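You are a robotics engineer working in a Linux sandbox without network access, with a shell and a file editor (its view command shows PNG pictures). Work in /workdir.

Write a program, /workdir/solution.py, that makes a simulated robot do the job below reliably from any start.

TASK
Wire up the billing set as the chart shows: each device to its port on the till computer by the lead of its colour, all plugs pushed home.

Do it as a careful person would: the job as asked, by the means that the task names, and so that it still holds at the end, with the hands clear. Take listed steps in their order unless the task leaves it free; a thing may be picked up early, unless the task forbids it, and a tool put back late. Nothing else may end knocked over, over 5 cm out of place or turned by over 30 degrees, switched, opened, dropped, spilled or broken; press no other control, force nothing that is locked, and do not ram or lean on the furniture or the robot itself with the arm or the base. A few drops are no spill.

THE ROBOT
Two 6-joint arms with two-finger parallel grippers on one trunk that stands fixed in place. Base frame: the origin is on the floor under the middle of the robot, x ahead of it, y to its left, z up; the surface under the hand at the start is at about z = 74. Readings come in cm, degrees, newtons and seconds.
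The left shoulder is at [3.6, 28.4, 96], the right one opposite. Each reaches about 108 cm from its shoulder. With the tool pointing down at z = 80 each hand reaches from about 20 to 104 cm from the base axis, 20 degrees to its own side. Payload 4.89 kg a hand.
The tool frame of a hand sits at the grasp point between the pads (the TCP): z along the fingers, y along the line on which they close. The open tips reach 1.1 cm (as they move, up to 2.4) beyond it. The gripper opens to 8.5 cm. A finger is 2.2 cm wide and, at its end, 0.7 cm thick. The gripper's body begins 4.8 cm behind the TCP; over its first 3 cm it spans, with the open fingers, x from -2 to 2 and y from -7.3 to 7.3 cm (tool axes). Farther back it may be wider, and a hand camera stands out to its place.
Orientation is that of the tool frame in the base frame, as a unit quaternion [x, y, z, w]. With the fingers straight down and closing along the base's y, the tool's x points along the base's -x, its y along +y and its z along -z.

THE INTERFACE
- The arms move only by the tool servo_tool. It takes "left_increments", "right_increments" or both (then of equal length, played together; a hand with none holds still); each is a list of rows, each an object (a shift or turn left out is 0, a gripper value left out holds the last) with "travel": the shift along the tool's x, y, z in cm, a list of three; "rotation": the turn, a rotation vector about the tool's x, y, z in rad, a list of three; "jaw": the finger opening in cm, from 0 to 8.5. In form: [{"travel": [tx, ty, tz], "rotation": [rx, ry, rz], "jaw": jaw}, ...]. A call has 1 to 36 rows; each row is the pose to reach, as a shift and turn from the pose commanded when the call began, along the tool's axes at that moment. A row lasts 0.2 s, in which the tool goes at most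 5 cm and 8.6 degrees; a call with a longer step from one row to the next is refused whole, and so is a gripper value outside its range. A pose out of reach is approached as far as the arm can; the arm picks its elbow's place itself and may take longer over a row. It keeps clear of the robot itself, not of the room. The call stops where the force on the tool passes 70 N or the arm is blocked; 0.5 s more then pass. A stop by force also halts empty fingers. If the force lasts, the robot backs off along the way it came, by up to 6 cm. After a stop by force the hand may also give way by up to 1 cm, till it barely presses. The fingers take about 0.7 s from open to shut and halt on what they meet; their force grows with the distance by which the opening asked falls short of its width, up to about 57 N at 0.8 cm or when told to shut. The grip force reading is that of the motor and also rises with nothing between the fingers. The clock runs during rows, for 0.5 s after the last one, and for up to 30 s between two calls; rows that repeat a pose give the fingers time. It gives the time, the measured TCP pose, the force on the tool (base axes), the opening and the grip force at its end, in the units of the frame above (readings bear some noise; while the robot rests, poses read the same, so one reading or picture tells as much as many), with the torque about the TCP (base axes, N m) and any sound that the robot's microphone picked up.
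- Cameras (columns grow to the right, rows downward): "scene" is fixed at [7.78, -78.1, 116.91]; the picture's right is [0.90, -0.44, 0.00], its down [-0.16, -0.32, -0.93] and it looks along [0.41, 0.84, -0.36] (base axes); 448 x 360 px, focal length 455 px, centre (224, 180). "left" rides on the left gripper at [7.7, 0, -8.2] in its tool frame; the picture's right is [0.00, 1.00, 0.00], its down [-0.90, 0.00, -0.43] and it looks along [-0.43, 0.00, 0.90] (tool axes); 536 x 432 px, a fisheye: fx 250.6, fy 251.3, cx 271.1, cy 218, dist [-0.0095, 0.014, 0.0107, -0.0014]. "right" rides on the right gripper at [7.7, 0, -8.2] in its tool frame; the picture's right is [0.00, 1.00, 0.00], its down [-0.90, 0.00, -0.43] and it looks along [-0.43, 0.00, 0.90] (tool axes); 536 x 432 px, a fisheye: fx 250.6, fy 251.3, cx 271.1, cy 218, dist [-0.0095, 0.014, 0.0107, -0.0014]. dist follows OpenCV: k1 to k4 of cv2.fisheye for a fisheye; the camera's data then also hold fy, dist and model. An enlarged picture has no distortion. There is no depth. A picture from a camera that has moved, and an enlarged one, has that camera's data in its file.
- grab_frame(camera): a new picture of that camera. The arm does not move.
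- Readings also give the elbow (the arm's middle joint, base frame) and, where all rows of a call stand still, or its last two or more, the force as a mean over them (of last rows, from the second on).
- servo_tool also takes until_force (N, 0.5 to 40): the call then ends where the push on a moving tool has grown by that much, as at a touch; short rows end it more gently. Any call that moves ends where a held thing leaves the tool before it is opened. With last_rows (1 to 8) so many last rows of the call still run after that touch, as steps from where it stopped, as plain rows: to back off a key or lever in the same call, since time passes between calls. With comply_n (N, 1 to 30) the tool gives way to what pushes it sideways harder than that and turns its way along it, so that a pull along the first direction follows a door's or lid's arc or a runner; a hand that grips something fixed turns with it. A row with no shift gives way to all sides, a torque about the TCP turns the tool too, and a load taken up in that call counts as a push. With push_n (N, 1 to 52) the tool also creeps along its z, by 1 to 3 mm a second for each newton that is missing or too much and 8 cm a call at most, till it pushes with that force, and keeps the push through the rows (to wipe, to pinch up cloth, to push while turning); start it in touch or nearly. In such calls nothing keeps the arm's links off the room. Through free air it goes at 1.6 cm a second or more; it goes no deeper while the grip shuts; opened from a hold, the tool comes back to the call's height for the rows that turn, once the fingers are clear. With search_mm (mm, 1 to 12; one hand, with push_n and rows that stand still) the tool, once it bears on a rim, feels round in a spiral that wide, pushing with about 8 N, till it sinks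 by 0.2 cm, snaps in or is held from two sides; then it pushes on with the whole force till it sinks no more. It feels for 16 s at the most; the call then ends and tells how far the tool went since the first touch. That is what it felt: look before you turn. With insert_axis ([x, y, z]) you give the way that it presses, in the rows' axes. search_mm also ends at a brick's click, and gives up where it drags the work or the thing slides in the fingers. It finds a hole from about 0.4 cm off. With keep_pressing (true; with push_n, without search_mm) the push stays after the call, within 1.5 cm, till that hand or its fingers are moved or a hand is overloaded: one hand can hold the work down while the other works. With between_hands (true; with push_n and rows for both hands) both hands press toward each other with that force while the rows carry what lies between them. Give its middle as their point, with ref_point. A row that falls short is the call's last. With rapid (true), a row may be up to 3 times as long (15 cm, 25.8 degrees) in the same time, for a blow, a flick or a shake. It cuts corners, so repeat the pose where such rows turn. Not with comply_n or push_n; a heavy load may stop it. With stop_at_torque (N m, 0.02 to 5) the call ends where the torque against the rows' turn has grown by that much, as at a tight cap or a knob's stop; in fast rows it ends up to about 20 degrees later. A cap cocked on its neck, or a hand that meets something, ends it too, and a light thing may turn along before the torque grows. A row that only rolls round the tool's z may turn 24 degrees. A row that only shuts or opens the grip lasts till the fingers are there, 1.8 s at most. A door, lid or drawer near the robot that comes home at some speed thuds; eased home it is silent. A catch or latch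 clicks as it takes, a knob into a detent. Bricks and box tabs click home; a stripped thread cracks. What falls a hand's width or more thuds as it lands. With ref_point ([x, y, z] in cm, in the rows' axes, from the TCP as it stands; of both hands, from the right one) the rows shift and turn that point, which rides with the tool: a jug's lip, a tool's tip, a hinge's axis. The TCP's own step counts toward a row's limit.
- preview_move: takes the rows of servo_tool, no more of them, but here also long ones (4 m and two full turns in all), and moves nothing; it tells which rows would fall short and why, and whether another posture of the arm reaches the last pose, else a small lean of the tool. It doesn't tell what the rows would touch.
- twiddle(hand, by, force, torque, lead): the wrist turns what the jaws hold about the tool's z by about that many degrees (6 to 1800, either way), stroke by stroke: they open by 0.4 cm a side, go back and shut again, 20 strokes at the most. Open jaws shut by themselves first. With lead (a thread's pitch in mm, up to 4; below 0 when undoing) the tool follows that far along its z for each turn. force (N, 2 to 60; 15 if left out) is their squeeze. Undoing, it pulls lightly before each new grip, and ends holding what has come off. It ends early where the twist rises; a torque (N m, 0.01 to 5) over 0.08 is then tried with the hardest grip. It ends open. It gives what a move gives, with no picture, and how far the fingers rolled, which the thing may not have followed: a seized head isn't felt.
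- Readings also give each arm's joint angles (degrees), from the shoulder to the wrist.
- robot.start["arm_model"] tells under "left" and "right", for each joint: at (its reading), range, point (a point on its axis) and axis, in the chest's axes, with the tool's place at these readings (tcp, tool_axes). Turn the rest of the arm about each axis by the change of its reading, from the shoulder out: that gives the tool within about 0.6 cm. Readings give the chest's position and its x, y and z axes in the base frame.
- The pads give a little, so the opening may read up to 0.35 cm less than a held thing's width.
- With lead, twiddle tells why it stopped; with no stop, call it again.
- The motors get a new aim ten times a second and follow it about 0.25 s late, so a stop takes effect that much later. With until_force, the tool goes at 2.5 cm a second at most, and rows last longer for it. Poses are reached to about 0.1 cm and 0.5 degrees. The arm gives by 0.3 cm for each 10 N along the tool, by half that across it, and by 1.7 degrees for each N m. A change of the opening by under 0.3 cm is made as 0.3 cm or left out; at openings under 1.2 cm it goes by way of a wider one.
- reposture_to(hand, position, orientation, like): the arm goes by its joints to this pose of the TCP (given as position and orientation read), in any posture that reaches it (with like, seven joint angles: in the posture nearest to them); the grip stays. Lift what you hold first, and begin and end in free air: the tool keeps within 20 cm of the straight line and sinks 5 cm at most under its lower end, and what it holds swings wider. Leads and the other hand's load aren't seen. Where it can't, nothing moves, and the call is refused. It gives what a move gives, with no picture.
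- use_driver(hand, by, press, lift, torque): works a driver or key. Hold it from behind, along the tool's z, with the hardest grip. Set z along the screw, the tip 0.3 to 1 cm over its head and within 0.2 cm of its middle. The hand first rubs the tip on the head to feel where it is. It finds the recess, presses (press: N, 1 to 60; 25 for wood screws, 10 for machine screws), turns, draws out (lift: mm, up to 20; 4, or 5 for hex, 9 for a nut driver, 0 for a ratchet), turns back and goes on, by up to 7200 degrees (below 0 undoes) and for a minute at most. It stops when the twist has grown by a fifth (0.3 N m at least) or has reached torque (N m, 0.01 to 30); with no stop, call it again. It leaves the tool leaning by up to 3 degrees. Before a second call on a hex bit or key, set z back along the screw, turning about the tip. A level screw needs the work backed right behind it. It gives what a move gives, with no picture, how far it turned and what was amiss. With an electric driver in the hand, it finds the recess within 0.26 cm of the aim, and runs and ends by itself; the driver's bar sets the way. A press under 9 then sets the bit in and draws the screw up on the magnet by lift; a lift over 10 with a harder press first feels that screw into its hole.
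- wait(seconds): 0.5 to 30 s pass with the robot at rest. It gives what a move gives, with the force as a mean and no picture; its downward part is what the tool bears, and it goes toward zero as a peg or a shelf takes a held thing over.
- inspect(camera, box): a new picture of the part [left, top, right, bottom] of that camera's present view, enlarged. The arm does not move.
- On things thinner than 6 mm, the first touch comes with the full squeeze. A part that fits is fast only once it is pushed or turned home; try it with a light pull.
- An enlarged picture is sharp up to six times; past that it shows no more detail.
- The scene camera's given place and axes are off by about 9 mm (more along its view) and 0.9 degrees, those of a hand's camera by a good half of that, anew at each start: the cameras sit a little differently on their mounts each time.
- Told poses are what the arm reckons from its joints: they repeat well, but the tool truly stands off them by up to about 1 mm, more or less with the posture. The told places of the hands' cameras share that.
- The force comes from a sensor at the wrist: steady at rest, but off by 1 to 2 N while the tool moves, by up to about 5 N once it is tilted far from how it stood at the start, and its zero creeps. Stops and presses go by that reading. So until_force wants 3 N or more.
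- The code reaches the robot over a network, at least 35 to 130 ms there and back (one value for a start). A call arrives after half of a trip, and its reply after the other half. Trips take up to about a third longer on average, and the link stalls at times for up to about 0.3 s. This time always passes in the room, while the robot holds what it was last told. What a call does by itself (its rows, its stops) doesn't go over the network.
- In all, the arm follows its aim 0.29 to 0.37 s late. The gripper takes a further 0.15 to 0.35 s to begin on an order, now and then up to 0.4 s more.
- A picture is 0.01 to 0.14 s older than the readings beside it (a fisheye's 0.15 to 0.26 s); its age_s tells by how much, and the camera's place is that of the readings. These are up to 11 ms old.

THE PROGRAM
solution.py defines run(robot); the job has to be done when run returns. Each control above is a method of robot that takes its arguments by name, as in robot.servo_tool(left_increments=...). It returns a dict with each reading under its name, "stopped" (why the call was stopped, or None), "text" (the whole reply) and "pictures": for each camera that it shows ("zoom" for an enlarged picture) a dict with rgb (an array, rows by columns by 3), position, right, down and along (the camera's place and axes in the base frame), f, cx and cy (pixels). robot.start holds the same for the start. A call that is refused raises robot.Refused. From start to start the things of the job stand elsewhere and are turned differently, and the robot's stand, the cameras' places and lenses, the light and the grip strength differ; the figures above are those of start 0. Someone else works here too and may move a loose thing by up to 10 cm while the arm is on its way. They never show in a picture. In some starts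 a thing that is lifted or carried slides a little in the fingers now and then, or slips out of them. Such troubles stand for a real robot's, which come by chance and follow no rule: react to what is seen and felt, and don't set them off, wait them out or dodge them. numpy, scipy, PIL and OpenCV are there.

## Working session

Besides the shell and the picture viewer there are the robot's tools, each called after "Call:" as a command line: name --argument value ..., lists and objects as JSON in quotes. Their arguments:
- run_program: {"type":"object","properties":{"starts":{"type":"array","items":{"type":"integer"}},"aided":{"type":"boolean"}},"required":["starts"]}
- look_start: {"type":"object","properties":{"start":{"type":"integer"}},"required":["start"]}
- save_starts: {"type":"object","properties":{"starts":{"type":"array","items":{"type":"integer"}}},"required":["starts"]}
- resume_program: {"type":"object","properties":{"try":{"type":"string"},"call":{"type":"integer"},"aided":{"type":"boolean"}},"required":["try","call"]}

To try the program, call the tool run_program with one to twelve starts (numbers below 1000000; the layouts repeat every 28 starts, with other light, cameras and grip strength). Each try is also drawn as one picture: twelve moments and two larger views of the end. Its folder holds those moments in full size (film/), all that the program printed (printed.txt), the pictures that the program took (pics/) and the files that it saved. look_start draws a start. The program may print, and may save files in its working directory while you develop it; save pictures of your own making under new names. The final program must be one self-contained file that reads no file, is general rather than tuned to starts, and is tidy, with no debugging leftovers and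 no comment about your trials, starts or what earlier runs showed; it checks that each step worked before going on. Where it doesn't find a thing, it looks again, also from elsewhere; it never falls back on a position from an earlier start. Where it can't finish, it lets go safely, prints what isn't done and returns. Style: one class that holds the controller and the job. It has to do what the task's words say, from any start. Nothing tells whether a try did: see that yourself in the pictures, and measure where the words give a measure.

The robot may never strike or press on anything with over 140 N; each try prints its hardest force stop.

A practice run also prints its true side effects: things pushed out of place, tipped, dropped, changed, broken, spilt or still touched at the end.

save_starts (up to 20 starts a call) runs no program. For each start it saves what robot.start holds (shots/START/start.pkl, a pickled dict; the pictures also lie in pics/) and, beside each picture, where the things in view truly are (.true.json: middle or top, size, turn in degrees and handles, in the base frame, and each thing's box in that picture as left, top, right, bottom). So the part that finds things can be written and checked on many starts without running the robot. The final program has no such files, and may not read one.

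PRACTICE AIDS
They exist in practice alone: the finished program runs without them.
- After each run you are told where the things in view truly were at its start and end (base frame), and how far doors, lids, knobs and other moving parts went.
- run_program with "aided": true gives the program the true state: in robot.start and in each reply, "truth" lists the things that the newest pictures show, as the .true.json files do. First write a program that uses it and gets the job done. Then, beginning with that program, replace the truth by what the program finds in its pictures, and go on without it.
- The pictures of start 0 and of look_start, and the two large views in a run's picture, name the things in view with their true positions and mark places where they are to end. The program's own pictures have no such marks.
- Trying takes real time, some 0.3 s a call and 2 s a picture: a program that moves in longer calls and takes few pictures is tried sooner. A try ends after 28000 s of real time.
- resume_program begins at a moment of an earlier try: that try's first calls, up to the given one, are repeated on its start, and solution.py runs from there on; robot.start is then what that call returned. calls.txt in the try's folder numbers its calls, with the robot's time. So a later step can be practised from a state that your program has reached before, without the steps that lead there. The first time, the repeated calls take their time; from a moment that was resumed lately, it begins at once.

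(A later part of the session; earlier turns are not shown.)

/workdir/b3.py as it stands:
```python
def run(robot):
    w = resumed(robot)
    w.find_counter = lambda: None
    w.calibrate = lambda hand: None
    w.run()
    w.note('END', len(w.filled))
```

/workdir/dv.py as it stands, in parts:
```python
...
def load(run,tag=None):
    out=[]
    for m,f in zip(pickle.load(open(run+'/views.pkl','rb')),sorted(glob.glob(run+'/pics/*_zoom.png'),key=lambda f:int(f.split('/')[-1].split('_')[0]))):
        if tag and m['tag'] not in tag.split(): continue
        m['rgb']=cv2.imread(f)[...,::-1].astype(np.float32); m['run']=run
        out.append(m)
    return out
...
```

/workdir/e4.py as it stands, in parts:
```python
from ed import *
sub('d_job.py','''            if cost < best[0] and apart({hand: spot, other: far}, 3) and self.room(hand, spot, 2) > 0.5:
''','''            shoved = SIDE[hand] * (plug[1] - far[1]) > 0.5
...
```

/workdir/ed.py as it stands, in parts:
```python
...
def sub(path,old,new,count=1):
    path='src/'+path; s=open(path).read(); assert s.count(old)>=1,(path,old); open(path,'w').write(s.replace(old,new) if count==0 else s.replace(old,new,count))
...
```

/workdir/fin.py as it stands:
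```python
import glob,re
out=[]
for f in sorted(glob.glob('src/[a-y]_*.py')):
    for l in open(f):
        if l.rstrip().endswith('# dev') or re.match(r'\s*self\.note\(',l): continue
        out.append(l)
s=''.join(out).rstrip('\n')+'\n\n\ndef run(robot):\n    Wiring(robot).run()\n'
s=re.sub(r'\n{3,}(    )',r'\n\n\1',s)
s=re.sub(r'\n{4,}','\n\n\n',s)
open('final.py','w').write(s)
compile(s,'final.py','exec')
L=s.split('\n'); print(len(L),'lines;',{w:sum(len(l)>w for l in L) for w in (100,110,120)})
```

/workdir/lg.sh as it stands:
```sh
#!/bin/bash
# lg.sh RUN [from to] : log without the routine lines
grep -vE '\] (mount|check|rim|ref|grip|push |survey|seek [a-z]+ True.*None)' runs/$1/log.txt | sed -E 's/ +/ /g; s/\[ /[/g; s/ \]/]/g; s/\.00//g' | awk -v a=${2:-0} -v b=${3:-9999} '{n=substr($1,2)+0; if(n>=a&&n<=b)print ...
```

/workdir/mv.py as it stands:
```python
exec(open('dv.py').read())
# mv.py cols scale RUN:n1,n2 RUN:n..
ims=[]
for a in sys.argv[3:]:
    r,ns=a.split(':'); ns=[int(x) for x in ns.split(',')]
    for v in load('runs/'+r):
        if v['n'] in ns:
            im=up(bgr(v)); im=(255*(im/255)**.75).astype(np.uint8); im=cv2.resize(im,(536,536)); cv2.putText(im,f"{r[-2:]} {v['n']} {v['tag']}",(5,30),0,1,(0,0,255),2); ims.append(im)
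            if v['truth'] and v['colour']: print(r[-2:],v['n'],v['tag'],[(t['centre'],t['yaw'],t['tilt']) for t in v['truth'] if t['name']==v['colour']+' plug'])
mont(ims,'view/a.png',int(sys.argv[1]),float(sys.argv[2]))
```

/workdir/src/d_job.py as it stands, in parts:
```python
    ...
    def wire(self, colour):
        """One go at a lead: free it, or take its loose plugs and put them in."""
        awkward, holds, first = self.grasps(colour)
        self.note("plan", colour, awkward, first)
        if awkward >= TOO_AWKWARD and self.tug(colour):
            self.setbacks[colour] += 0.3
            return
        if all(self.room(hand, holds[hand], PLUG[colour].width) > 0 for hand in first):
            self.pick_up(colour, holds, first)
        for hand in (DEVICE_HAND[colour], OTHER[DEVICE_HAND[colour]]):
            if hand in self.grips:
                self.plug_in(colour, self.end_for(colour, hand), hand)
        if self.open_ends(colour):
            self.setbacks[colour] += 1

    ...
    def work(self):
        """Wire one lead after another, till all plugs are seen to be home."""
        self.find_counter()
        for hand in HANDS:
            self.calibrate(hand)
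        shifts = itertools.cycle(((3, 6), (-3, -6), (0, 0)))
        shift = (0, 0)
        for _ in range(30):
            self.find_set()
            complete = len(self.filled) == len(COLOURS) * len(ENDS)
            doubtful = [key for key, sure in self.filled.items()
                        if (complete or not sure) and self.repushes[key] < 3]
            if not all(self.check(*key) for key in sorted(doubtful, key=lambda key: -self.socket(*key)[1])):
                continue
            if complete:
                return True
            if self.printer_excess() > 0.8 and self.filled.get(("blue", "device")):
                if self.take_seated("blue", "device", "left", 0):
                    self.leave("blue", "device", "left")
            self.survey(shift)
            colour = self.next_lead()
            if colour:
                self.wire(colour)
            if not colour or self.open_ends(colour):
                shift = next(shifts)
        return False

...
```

```bash
cd /workdir && cat q5.py; python3 q5.py 050_start8 blue 150 230 | cut -c1-170;  python3 q5.py 050_start2 white 425 520 | cut -c1-170; python3 q5.py 049_start8 yellow 26 95 | cut -c1-170
```

```text
exec(open('dv.py').read())
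V=pickle.load(open('runs/'+sys.argv[1]+'/views.pkl','rb'))
for v in V:
    if int(sys.argv[3])<=v['n']<=int(sys.argv[4]) and v['tag'] in('look_closely','note_grip','sight') and v['colour']==sys.argv[2]:
        t=min((t for t in v['truth'] if t['name']==v['colour']+' plug'),key=lambda t:np.linalg.norm(np.array(t['centre'])-v['tool'][0]))
        print(v['n'],v['tag'][:5],v['hand'][0],t['centre'],t['yaw'],t['tilt'],t['foot_top_z'],v['width'],v['grip'])
153 look_ l [45.7, 20.0, 74.5] 5.0 90 [74.0, 75.1] 2.84 None
157 note_ l [45.6, 20.0, 74.6] 4.0 90 [74.0, 75.1] 1.68 None
201 sight l [50.9, 21.8, 75.9] -89.0 95 [75.1, 76.6] 1.68 [ 0.58  0.01 -2.15  0.  ]
203 sight l [53.0, 21.7, 75.8] -89.0 95 [75.1, 76.6] 1.68 [ 0.58  0.01 -2.15  0.  ]
429 look_ r [46.2, -24.2, 74.6] -157.0 90 [74.0, 75.3] 2.41 None
433 note_ r [46.2, -24.2, 74.7] -158.0 90 [74.0, 75.3] 1.3 None
494 sight r [51.2, -26.4, 76.1] -90.0 97 [75.1, 77.0] 1.3 [ 0.61  0.02 -2.04  0.  ]
496 sight r [53.4, -26.4, 76.1] -90.0 97 [75.1, 77.1] 1.3 [ 0.61  0.02 -2.04  0.  ]
512 sight r [53.6, -26.5, 76.3] -90.0 97 [75.4, 77.2] 1.3 [ 0.61  0.02 -2.04  0.  ]
514 sight r [52.0, -26.4, 76.3] -90.0 97 [75.3, 77.2] 1.3 [ 0.61  0.02 -2.04  0.  ]
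30 look_ r [44.7, -24.4, 74.7] -177.0 90 [74.0, 75.4] 2.68 None
34 note_ r [44.8, -24.4, 74.7] -176.0 90 [74.0, 75.4] 1.59 None
64 look_ l [42.2, 12.0, 74.7] 0.0 90 [74.0, 75.4] 2.64 None
68 note_ l [42.1, 12.0, 74.7] 4.0 90 [74.0, 75.4] 1.59 None
73 sight r [51.4, -28.4, 76.2] -91.0 96 [75.2, 77.2] 1.59 [ 0.57  0.02 -2.08  0.  ]
75 sight r [53.7, -28.4, 76.2] -90.0 97 [75.2, 77.2] 1.59 [ 0.57  0.02 -2.08  0.  ]
91 sight r [53.7, -28.4, 76.2] -90.0 94 [75.3, 77.0] 1.59 [ 0.57  0.02 -2.08  0.  ]
93 sight r [52.2, -28.4, 76.1] -90.0 94 [75.2, 77.0] 1.59 [ 0.57  0.02 -2.08  0.  ]
```

```bash
cd /workdir && cat > st1.py <<'E'
import pickle,glob,re,sys,numpy as np,collections
rows=[]
for d in sorted(glob.glob('runs/0[2-5]*')):
    if int(d[5:8])<27: continue
    try: V=pickle.load(open(d+'/views.pkl','rb')); L=open(d+'/log.txt').read().split('\n')
    except Exception: continue
    anew=[(int(re.match(r'\[(\d+)',l)[1]),l.split()[4],l.split()[5]) for l in L if '] LAY ANEW' in l and 'False' not in l]
    for l in L:
        m=re.match(r'\[(\d+) \S+ (push|PUSH FAILED) (\w+) (\w+)',l)
        if not m: continue
        n=int(m[1]); vs=[v for v in V if v['n']<n]
        if not vs: continue
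        v=vs[-1]
        if v['tag']!='sight' or not v['truth']: continue
        ts=[t for t in v['truth'] if t['name']==v['colour']+' plug']
        if not ts: continue
        t=min(ts,key=lambda t:np.linalg.norm(np.array(t['centre'])-v['tool'][0]))
        ng=[w['n'] for w in vs if w['tag']=='note_grip' and w['hand']==v['hand']]
        a=any(c==m[3] and h==v['hand'] and ng and ng[-1]<k<n for k,c,h in anew)
        g=[x for x in L if re.match(r'\[%d \S+ (grip|SLID)'%v['n'],x)]
        rows.append((d[5:],m[3],m[4],t['tilt'],a,m[2]=='push','SEARCH' in l,g[0].split('] ',1)[1] if g else ''))
C=collections.defaultdict(lambda:[0,0,0])
for r in rows:
    k=(r[4],int(round(r[3]))); C[k][0]+=1; C[k][1]+=r[6]; C[k][2]+=not r[5]
for k in sorted(C): print(k,C[k])
for r in rows:
    if r[4]: print(r[:4],r[5:])
E
python3 st1.py | sed -E 's/ +/ /g' | cut -c1-120
```

```text
(False, 33) [1, 1, 1]
(False, 55) [3, 3, 3]
(False, 56) [1, 1, 1]
(False, 57) [3, 3, 3]
(False, 58) [26, 26, 26]
(False, 59) [5, 5, 5]
(False, 60) [3, 3, 3]
(False, 61) [2, 2, 2]
(False, 75) [1, 1, 1]
(False, 76) [1, 1, 1]
(False, 79) [1, 1, 1]
(False, 80) [2, 2, 2]
(False, 84) [3, 1, 1]
(False, 85) [1, 1, 1]
(False, 86) [2, 1, 0]
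(False, 88) [22, 0, 0]
(False, 89) [41, 1, 1]
(False, 90) [615, 3, 2]
(False, 91) [15, 0, 0]
(False, 92) [26, 0, 0]
(False, 93) [15, 0, 0]
(False, 94) [10, 0, 0]
(False, 95) [3, 2, 0]
(False, 96) [2, 0, 0]
(False, 97) [2, 0, 0]
(False, 98) [1, 0, 0]
(False, 99) [2, 0, 0]
(False, 101) [1, 0, 0]
(True, 88) [1, 0, 0]
(True, 89) [1, 0, 0]
(True, 90) [21, 0, 0]
(True, 92) [3, 0, 0]
(True, 93) [2, 0, 0]
(True, 95) [3, 1, 1]
(True, 96) [2, 0, 0]
(True, 97) [2, 2, 2]
(True, 100) [1, 0, 0]
('043_start185', 'green', 'device', 90) (True, False, 'grip right green [ 0.08 -2. ] 0.11')
('048_start157', 'green', 'device', 90) (True, False, 'grip right green [0.02 0. ] 0.03')
('048_start17', 'green', 'device', 90) (True, False, 'grip right green [ 0.11 -2. ] 0.03')
('048_start185', 'green', 'device', 90) (True, False, 'grip right green [-0.01 0. ] 0.09')
('048_start213', 'green', 'device', 90) (True, False, 'grip right green [0.05 0. ] 0.08')
('048_start45', 'green', 'device', 90) (True, False, 'grip right green [-0.04 -2. ] -0.02')
('048_start73', 'green', 'device', 90) (True, False, 'grip right green [ 0.11 -2. ] 0.07')
('049_start16', 'green', 'till', 90) (True, False, 'grip left green [-0.01 0. ] 0.09')
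('049_start16', 'blue', 'device', 90) (True, False, 'grip left blue [-0.04 2. ] 0.08')
('049_start16', 'white', 'device', 89) (True, False, 'grip right white [ 0.2 -2. ] 0.14')
('049_start16', 'red', 'device', 90) (True, False, 'grip left red [-0.01 0. ] 0.07')
('049_start2', 'blue', 'device', 90) (True, False, 'grip left blue [-0.04 0. ] 0.05')
('049_start2', 'green', 'till', 96) (True, False, 'grip left green [-0.04 2. ] 0.06')
('049_start2', 'white', 'device', 96) (True, False, 'grip right white [0.11 0. ] 0.07')
('049_start23', 'blue', 'device', 90) (True, False, 'grip left blue [ 0.02 -2. ] 0.02')
('049_start4', 'blue', 'device', 92) (True, False, 'grip left blue [0.2 0. ] -0.05')
('049_start5', 'blue', 'till', 90) (True, False, 'grip right blue [-0.04 0. ] -0.04')
('049_start5', 'white', 'device', 90) (True, False, 'grip right white [0.05 0. ] -0.07')
('049_start8', 'yellow', 'device', 97) (False, True, 'grip right yellow [0.08 2. ] 0.02')
('049_start8', 'blue', 'device', 90) (True, False, 'grip left blue [-0.01 2. ] 0.01')
('049_start8', 'green', 'device', 92) (True, False, 'grip right green [0.08 0. ] 0.05')
('049_start8', 'white', 'device', 90) (True, False, 'grip right white [ 0.05 -2. ] 0.02')
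('050_start16', 'green', 'till', 90) (True, False, 'grip left green [-0.07 0. ] 0.09')
('050_start16', 'white', 'device', 90) (True, False, 'grip right white [ 0.17 -4. ] 0.12')
('050_start16', 'red', 'device', 90) (True, False, 'grip left red [-0.01 0. ] 0.09')
('050_start17', 'green', 'device', 90) (True, False, 'grip right green [ 0.11 -2. ] 0.04')
('050_start2', 'blue', 'device', 95) (True, False, 'grip left blue [-0.07 4. ] 0.03')
('050_start2', 'green', 'till', 88) (True, False, 'SLID left green [-0.28 -4. ] 0.03')
('050_start2', 'white', 'device', 97) (False, True, 'grip right white [0.05 4. ] 0.02')
('050_start24', 'white', 'device', 90) (True, False, 'grip right white [-0.1 0. ] -0.04')
('050_start24', 'blue', 'device', 100) (True, False, 'SLID left blue [-0.04 8. ] -0.03')
('050_start24', 'yellow', 'device', 93) (True, False, 'grip right yellow [-0.13 6. ] 0.01')
('050_start8', 'yellow', 'device', 92) (True, False, 'grip right yellow [0.08 0. ] 0.02')
('050_start8', 'blue', 'device', 95) (False, True, 'grip left blue [-0.1 2. ] 0.01')
('050_start8', 'green', 'device', 93) (True, False, 'grip right green [0.08 0. ] 0.02')
('050_start8', 'white', 'device', 95) (True, False, 'grip right white [0.05 2. ] 0.00')
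```

```bash
cd /workdir && sh(){ awk -v a=$2 -v b=$3 '{n=substr($1,2)+0; if(n>=a&&n<=b)print}' runs/$1/log.txt | grep -vE 'survey|order' | sed -E 's/ +/ /g; s/\[ /[/g; s/ \]/]/g' | cut -c1-${W:-130}; }; sh 050_start2 644 760 | head -50; echo ...; sh 050_start2 930 960
```

```text
[644 1112s] plan green 4.80 (left)
[651 1125s] grasp green (left) {left:(1.19 76.75)}
[661 1138s] plan green 24.80 (left)
[663 1142s] tug green left [53.7 18.56 -53.13] 0.40 0 [44.3 15.13 -53.13]
[682 1169s] plan green 4.00 (left)
[689 1181s] grasp green (left) {left:(1.19 76.69)}
[699 1194s] plan green 24.00 (left)
[701 1198s] tug green left [36.1 8.36 71.57] 0.40 0 [36.96 13.28 71.57]
[707 1207s] grasp green (left) {left:(0.14 76.51)}
[717 1219s] plan green 24.00 (left)
[719 1224s] tug green left [36.7 10.36 67.38] 0.40 0 [31.7 1.69 67.38]
[725 1232s] grasp green (left) {left:(0.14 76.53)}
[735 1244s] plan green 24.00 (left)
[737 1247s] tug green left [43.1 16.96 -14.04] 0.40 0 [45.39 18.88 -14.04]
[756 1270s] plan green 4.80 (left)
...
[934 1511s] ref left green [0.05 -2.]
[934 1511s] lift green (red white) 0.00
[939 1522s] rim green device 0.98 green [-0.1 0.09]
[941 1524s] rim green device 0.99 green [-0.01 -0.02]
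[941 1524s] grip left green [-0.01 -2.] 0.03
[950 1535s] push green device 0.4:-0 0.7:5 0.9:11 1.1:14 1.3:12 1.5:13* 1.6:21
[955 1545s] END 10
```

```bash
cd /workdir && python3 - <<'E'
exec(open('ed.py').read())
sub('d_job.py','''            self.setbacks[colour] += 0.3
''','''            self.setbacks[colour] += 0.3
            self.rolls[colour] = 0
''')
sub('d_job.py','for _ in range(30):','for _ in range(50):')
E
python3 - <<'E'
import pickle
V=pickle.load(open('/workdir/runs/050_start2/views.pkl','rb'))
print([(v['n'],v['tag']) for v in V if 228<v['n']<250])
E
python3 res.py 050_start2 243 b3.py; sed -n 228,246p runs/050_start2/calls.txt | tr '\n' ';'
```

```text
[(233, 'find_set'), (234, 'find_set'), (235, 'find_set'), (240, 'note_grip'), (246, 'survey'), (247, 'survey')]
228 460.7 s servo_tool;229 462.6 s servo_tool;230 464.0 s servo_tool;231 465.5 s servo_tool;232 468.0 s servo_tool;233 468.1 s inspect;234 468.6 s inspect;235 469.2 s inspect;236 471.9 s servo_tool;237 476.9 s servo_tool;238 479.0 s servo_tool;239 480.9 s servo_tool;240 481.0 s inspect;241 483.1 s servo_tool;242 485.7 s servo_tool;243 486.8 s servo_tool;244 488.3 s servo_tool;245 490.6 s servo_tool;246 490.7 s inspect;
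```

Call:
resume_program --try "050_start2" --call 244 --aided true

```text
start 2: the program ran to its end; ended at 1298 s after 596 calls; force stops 0; side effects: none; picture: runs/051_start2/film.png
truly, at the start (base frame, cm): blue lead middle [50.8, 13.8, 74.3]; blue plug middle [48.1, 35.7, 74.5], turned 7.0 degrees; blue plug middle [53.5, -8.1, 74.5], turned -173.0 degrees; red lead middle [31.9, -0.9, 74.3]; red plug middle [30.8, 21.2, 74.5], turned 3.0 degrees; red plug middle [33.2, -22.9, 74.5], turned -177.0 degrees; green lead middle [50.8, 3.7, 74.3]; green plug middle [47.9, 25.6, 74.6], turned 8.0 degrees; green plug middle [54.0, -18.2, 74.6], turned -171.0 degrees; yellow lead middle [36.4, 11.6, 74.3]; yellow plug middle [37.0, 33.9, 74.7], turned -2.0 degrees; yellow plug middle [35.8, -10.7, 74.7], turned 178.0 degrees; white lead middle [42.5, -2.6, 74.3]; white plug middle [38.6, 19.2, 74.6], turned 10.0 degrees; white plug middle [46.4, -24.3, 74.6], turned -170.0 degrees; price display middle [64.2, -9.9, 83.0], turned -90.0 degrees
truly, at the end (base frame, cm): blue lead middle [44.8, 20.3, 75.2]; blue plug middle [54.6, 33.5, 76.1], turned -91.0 degrees; blue plug middle [55.1, 9.1, 76.1], turned -90.0 degrees; red lead middle [45.1, 17.5, 75.2]; red plug middle [58.1, 20.4, 76.2], turned -91.0 degrees; red plug middle [55.1, 13.0, 76.2], turned -88.0 degrees; green lead middle [48.4, -0.3, 75.2]; green plug middle [55.1, 1.1, 76.2], turned -90.0 degrees; green plug middle [58.1, -9.9, 76.1], turned 90.0 degrees; yellow lead middle [44.4, -11.2, 74.8]; yellow plug middle [55.3, -2.9, 76.2], turned -90.0 degrees; yellow plug middle [56.3, -18.4, 76.2], turned -90.0 degrees; white lead middle [47.0, -10.8, 75.3]; white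 plug middle [55.1, 5.1, 76.2], turned -89.0 degrees; white plug middle [55.6, -26.4, 76.2], turned -91.0 degrees; back panel middle [46.7, 50.3, 79.4], turned -90.0 degrees
```

```bash
cd /workdir && d=$(ls runs | tail -1); echo $d; cat runs/$d/printed.txt; W=120 ./lg.sh $d | grep -v 'order' | head -50
```

```text
051_start2
[3 491s] seek blue True 0.96 [56.13 33.49 -0.36] 0.02 [56.12 33.69 3.25]
[7 494s] plan green 0.57 (right)
[14 505s] grasp green (right) {right:(1.19 77.02)}
[15 505s] TURN OVER green right -44
[30 525s] plan green 0.21 (right)
[37 536s] grasp green (right) {right:(1.19 77.04)}
[39 536s] TURN OVER green right 44
[54 556s] plan green 0.52 (right)
[61 567s] grasp green (right) {right:(1.19 77.02)}
[62 567s] TURN OVER green right -58
[77 586s] plan green 0.19 (right)
[84 598s] grasp green (right) {right:(1.19 77.06)}
[94 609s] plan yellow 0 (left right)
[104 619s] lift yellow () 0
[149 681s] plan green 20.22 (right)
[151 685s] tug green left [43.7 16.56 30.26] 0.40 0 [47.2 22.62 30.26]
[157 692s] grasp green (left) {left:(0.14 76.52)}
[167 702s] plan green 20.48 (right)
[169 706s] tug green left [45.1 17.36 9.46] 0.40 0 [52.76 23.78 9.46]
[175 713s] grasp green (left) {left:(0.14 76.50)}
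[185 723s] plan green 20.32 (right)
[187 726s] tug green left [39.9 10.76 -94.76] 0.40 0 [33.32 13.15 -94.76]
[206 754s] plan red 0 (left right)
[216 764s] lift red () 0
[233 801s] SHORT push row 2 (left hand): it sank and bears again, or is held from two {left:([-1.06 0.47 -0.34] [-5.6 -1
[259 836s] plan green 3.29 (left)
[266 848s] grasp green (left) {left:(1.19 76.97)}
[267 848s] TURN OVER green left -58
[269 852s] FORCE turn_over ([0.7 -5.1 -5.6] [-0.5 -0.6 0.5])
[270 854s] FORCE turn_over ([0.6 -5. -5.6] [-0.8 -0.4 0.5])
[271 856s] FORCE turn_over ([0.9 -5.1 -5.5] [-0.9 -0.9 0.6])
[282 870s] plan white 0 (left right)
[290 879s] grasp white () {left:(1.33 76.76) right:(1.30 76.99)}
[292 879s] lift white (green yellow) 0
[295 887s] RETAKE white right
[295 887s] LAY DOWN right [0.59 -0. -2.34 0.] [34.68 -18.52 -87.18]
[297 893s] SHORT set_down row 9 (right hand): the force on the tool changed by as much as {right:([-0.05 -0.04 -0.16] [-
[303 902s] look for white right ([34.83 -19.38 -84.]) [34.68 -18.52 -87.18]
[303 902s] haul white left 0 None None [34.83 -19.38 -84.]
[310 912s] lift white () 0
[351 968s] plan green 3.33 (right)
[358 980s] grasp green (right) {right:(1.19 76.74)}
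[359 980s] TURN OVER green right 58
[374 1002s] plan green 3.29 (right)
[381 1014s] grasp green (right) {right:(1.19 76.71)}
[382 1014s] TURN OVER green right -58
[397 1035s] plan green 4.80 (left)
[404 1047s] grasp green (left) {left:(1.19 76.75)}
[414 1060s] plan green 24.80 (left)
[416 1063s] tug green left [42.1 18.16 4.76] 0.40 0 [52.1 18.16 4.76]
```

```bash
cd /workdir && W=120 ./lg.sh 051_start2 417 900 | grep -v 'order' | head -30; python3 q5.py 051_start2 green 0 900 | cut -c1-110; python3 mv.py 4 0.7 051_start2:6,11,29,34,58,81,258,263 >/dev/null
```

```text
[435 1088s] plan green 26.46 (left)
[437 1091s] tug green left [49.5 18.36 14.04] 0.40 0 [42.5 18.36 14.04]
[443 1099s] grasp green (left) {left:(0.14 76.50)}
[453 1109s] plan green 26.41 (left)
[455 1112s] tug green left [46.9 17.76 14.04] 0.40 0 [43.9 17.76 14.04]
[461 1119s] grasp green (left) {left:(0.14 76.55)}
[471 1130s] plan green 26.56 (left)
[473 1132s] tug green left [51.7 19.16 0.] 0.40 0 [44.7 19.16 0.]
[492 1156s] plan green 4.80 (left)
[499 1168s] grasp green (left) {left:(1.19 76.73)}
[500 1168s] TURN OVER green left -58
[515 1191s] plan green 6.40 (left)
[522 1204s] grasp green (left) {left:(1.19 76.78)}
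[525 1204s] TURN OVER green left -58
[540 1227s] plan green 6.40 (left)
[548 1240s] lift green (red white) 0
[594 1298s] END 10
11 look_ r [42.3, 3.4, 75.0] 11.0 90 [74.0, 76.0] 3.17 None
34 look_ r [41.4, 2.6, 75.2] 0.0 85 [73.9, 76.6] 3.13 None
58 look_ r [41.9, 2.6, 75.2] 4.0 86 [73.9, 76.4] 3.17 None
81 look_ r [41.5, 2.4, 75.2] 2.0 87 [73.9, 76.5] 3.13 None
154 look_ l [41.7, 2.4, 75.2] -1.0 87 [73.9, 76.4] 1.48 None
172 look_ l [41.7, 2.4, 75.2] -2.0 87 [73.9, 76.4] 1.51 None
190 look_ l [41.7, 2.4, 75.2] -2.0 87 [73.9, 76.4] 1.48 None
263 look_ l [34.6, 8.9, 75.0] 60.0 90 [74.0, 76.0] 3.13 None
355 look_ r [36.1, 8.1, 75.0] 138.0 90 [74.0, 76.0] 3.1 None
378 look_ r [36.0, 7.6, 75.0] 141.0 90 [74.0, 76.0] 3.1 None
401 look_ l [33.9, 7.0, 75.0] 71.0 91 [74.0, 76.0] 3.17 None
419 look_ l [34.0, 6.9, 75.0] 122.0 90 [74.0, 76.0] 1.51 None
440 look_ l [38.3, 12.5, 74.7] -55.0 89 [74.0, 75.5] 1.44 None
458 look_ l [38.3, 12.5, 74.8] -55.0 89 [74.0, 75.6] 1.44 None
476 look_ l [38.3, 12.5, 74.6] -53.0 88 [74.0, 75.3] 1.48 None
496 look_ l [32.7, 10.9, 75.0] -28.0 90 [74.0, 76.0] 3.17 None
519 look_ l [31.3, 11.8, 75.2] -59.0 90 [74.0, 76.3] 3.13 None
544 look_ l [30.9, 11.6, 74.6] -63.0 90 [74.0, 75.2] 3.17 None
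548 note_ l [31.0, 11.6, 74.6] -63.0 90 [74.0, 75.2] 2.02 None
553 sight l [53.7, -10.0, 76.2] 90.0 95 [75.4, 76.9] 2.02 [ 0.58  0.04 -2.15  0.  ]
555 sight l [55.7, -9.9, 76.1] 90.0 95 [75.3, 76.9] 2.02 [ 0.58  0.04 -2.15  0.  ]
```

View /workdir/view/a.png

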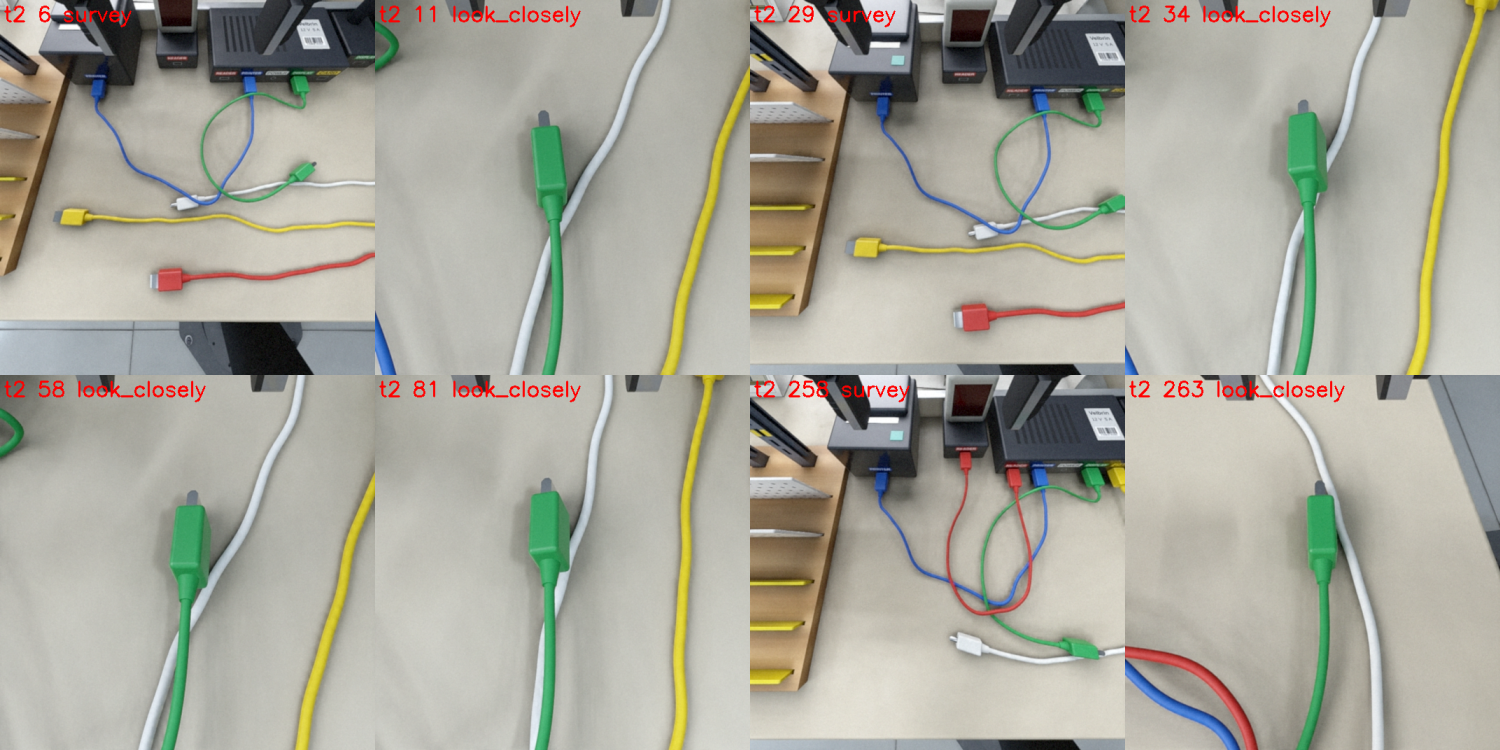

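```bash
cd /workdir && python3 fin.py && python3 lint.py; cp final.py final_v12.py; rm -rf src_v12; cp -r src src_v12; cp final.py solution.py; md5sum solution.py; diff final_v11.py final_v12.py; awk 'length>110' solution.py | wc -l; grep -nE 'note\(|trace\b|dev$|open\(|truth' solution.py | head
```

```text
1816 lines; {100: 106, 110: 0, 120: 0}
unused top {'run'}
unused methods {'__init__'}
unknown attrs set()
7f8fbed1cfcd36dcdd5ee72b4ca9cd76  solution.py
51a52
> DANGLING = 48.0  # the height of a hand from which the far plug hangs clear of the table
1410a1412,1443
>     def lay_anew(self, colour, hand):
>         """Lift a lead right off the table by the plug in a hand, and pay it out where its far plug is free.
> 
>         That plug touches down a little beyond its place, so that it is drawn flat. Gives the place,
>         or None if this couldn't be done.
>         """
>         other, yaw, start = OTHER[hand], SIDE[hand] * 90, self.aim[hand]
> 
>         def spot(far, reach):
>             return np.r_[(far + reach * heading(yaw))[:2], yaw]
> 
>         def cost(far):
>             cramped = self.room(hand, spot(far, HAUL_REACH[17]), 2) < 0.5
>             return (self.prospect(colour, other, far) + TOO_AWKWARD * cramped
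>                     + area_under(self.others[colour], self.grid, far, (-8, 8), 2.5))
> 
>         self.make_way(other, (0, SIDE[other] * 17))
>         for y in SIDE[other] * np.arange(12, -4, -3):
>             far = min((np.array([self.counter[0] - depth, y, -yaw]) for depth in range(12, 25)), key=cost)
>             path = [raised(start, DANGLING - self.lift_of(hand))] + [
>                 raised(grasp_pose(spot(far, reach), 0), height)
>                 for height, reach in ((DANGLING, -5), (40, 5), (30, 24), (17, HAUL_REACH[17]))]
>             if cost(far) < TOO_AWKWARD and self.reaches(hand, *path):
>                 break
>         else:
>             return None
>         if not all(hand in self.grips and self.convey({hand: pose}, until_force=5) for pose in path):
>             self.convey({hand: start})
>             return None
>         self.covers[colour] = ()
>         return far
> 
1433a1467,1475
>     def fetch_anew(self, colour, holds):
>         """Lay out a lead whose far plug couldn't be hauled free, and try for that plug again."""
>         hand, = self.grips
>         far = self.lay_anew(colour, hand)
>         if far is None or hand not in self.grips:
>             return False
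>         holds[OTHER[hand]] = far
>         return self.fetch(colour, holds)
> 
1438,1439c1480,1481
<         If the second plug can't be had, the first is laid down; only after several such setbacks
<         is it kept, to be plugged in by itself.
---
>         If the second plug can't be had, the first is laid down. It is kept, to be plugged in by itself,
>         after several such setbacks, or if the lead would be left in a bow that may spring off the table.
1446a1489,1490
>             if not complete and self.grips:
>                 complete = self.fetch_anew(colour, holds)
1449c1493,1495
<                 self.lay_down(colour, hand, holds[OTHER[hand]])
---
>                 spot = self.free_spot(colour, hand, holds[OTHER[hand]])
>                 if np.linalg.norm((spot - holds[OTHER[hand]])[:2]) > TAUT - 7:
>                     self.lay_down(hand, spot)
1456c1502,1503
<                 holds[hand] = self.lay_down(colour, hand, far)
---
>                 holds[hand] = self.free_spot(colour, hand, far)
>                 self.lay_down(hand, holds[hand])
1461,1464c1508
<         """Whether the plug in a hand didn't lie flat on the table when it was taken."""
<         _, _, rise, pitch = self.misreadings[hand][-1]
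<         pitch = max(abs(pitch), abs(self.grips[hand][3]))
<         return abs(rise) > 0.35 or pitch > 5 or self.width(hand) > PLUG[colour].width + 0.06
---
>         """Whether the plug in a hand didn't lie flat on the table when it was taken.
1466,1467c1510,1518
<     def lay_down(self, colour, hand, far=None):
<         """Put the plug that a hand holds on a free spot of the table nearby, and give that spot.
---
>         A slant that the camera reads on all plugs alike doesn't count.
>         """
>         *earlier, last = self.misreadings[hand]
>         _, _, rise, pitch = np.minimum(abs(last), abs(last - np.median(earlier, axis=0)))
>         pitch = max(pitch, abs(self.grips[hand][3]))
>         return rise > 0.35 or pitch > 5 or self.width(hand) > PLUG[colour].width + 0.06
> 
>     def free_spot(self, colour, hand, far=None):
>         """A free place nearby for the plug that a hand holds.
1469c1520
<         If the far place of the other plug is given, a spot is preferred where the lead comes to lie straight.
---
>         If the far place of the other plug is given, one is preferred where the lead comes to lie straight.
1482c1533,1536
<         spot = np.array(min(costs, key=costs.get))
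---
>         return np.array(min(costs, key=costs.get))
> 
>     def lay_down(self, hand, spot):
>         """Put the plug that a hand holds on a place of the table."""
1485d1538
<         return spot
1648c1701
<             self.lay_down(colour, hand)
---
>             self.lay_down(hand, self.free_spot(colour, hand))
1669a1723
>             self.rolls[colour] = 0
1720c1774
<         for _ in range(30):
---
>         for _ in range(50):
0
```

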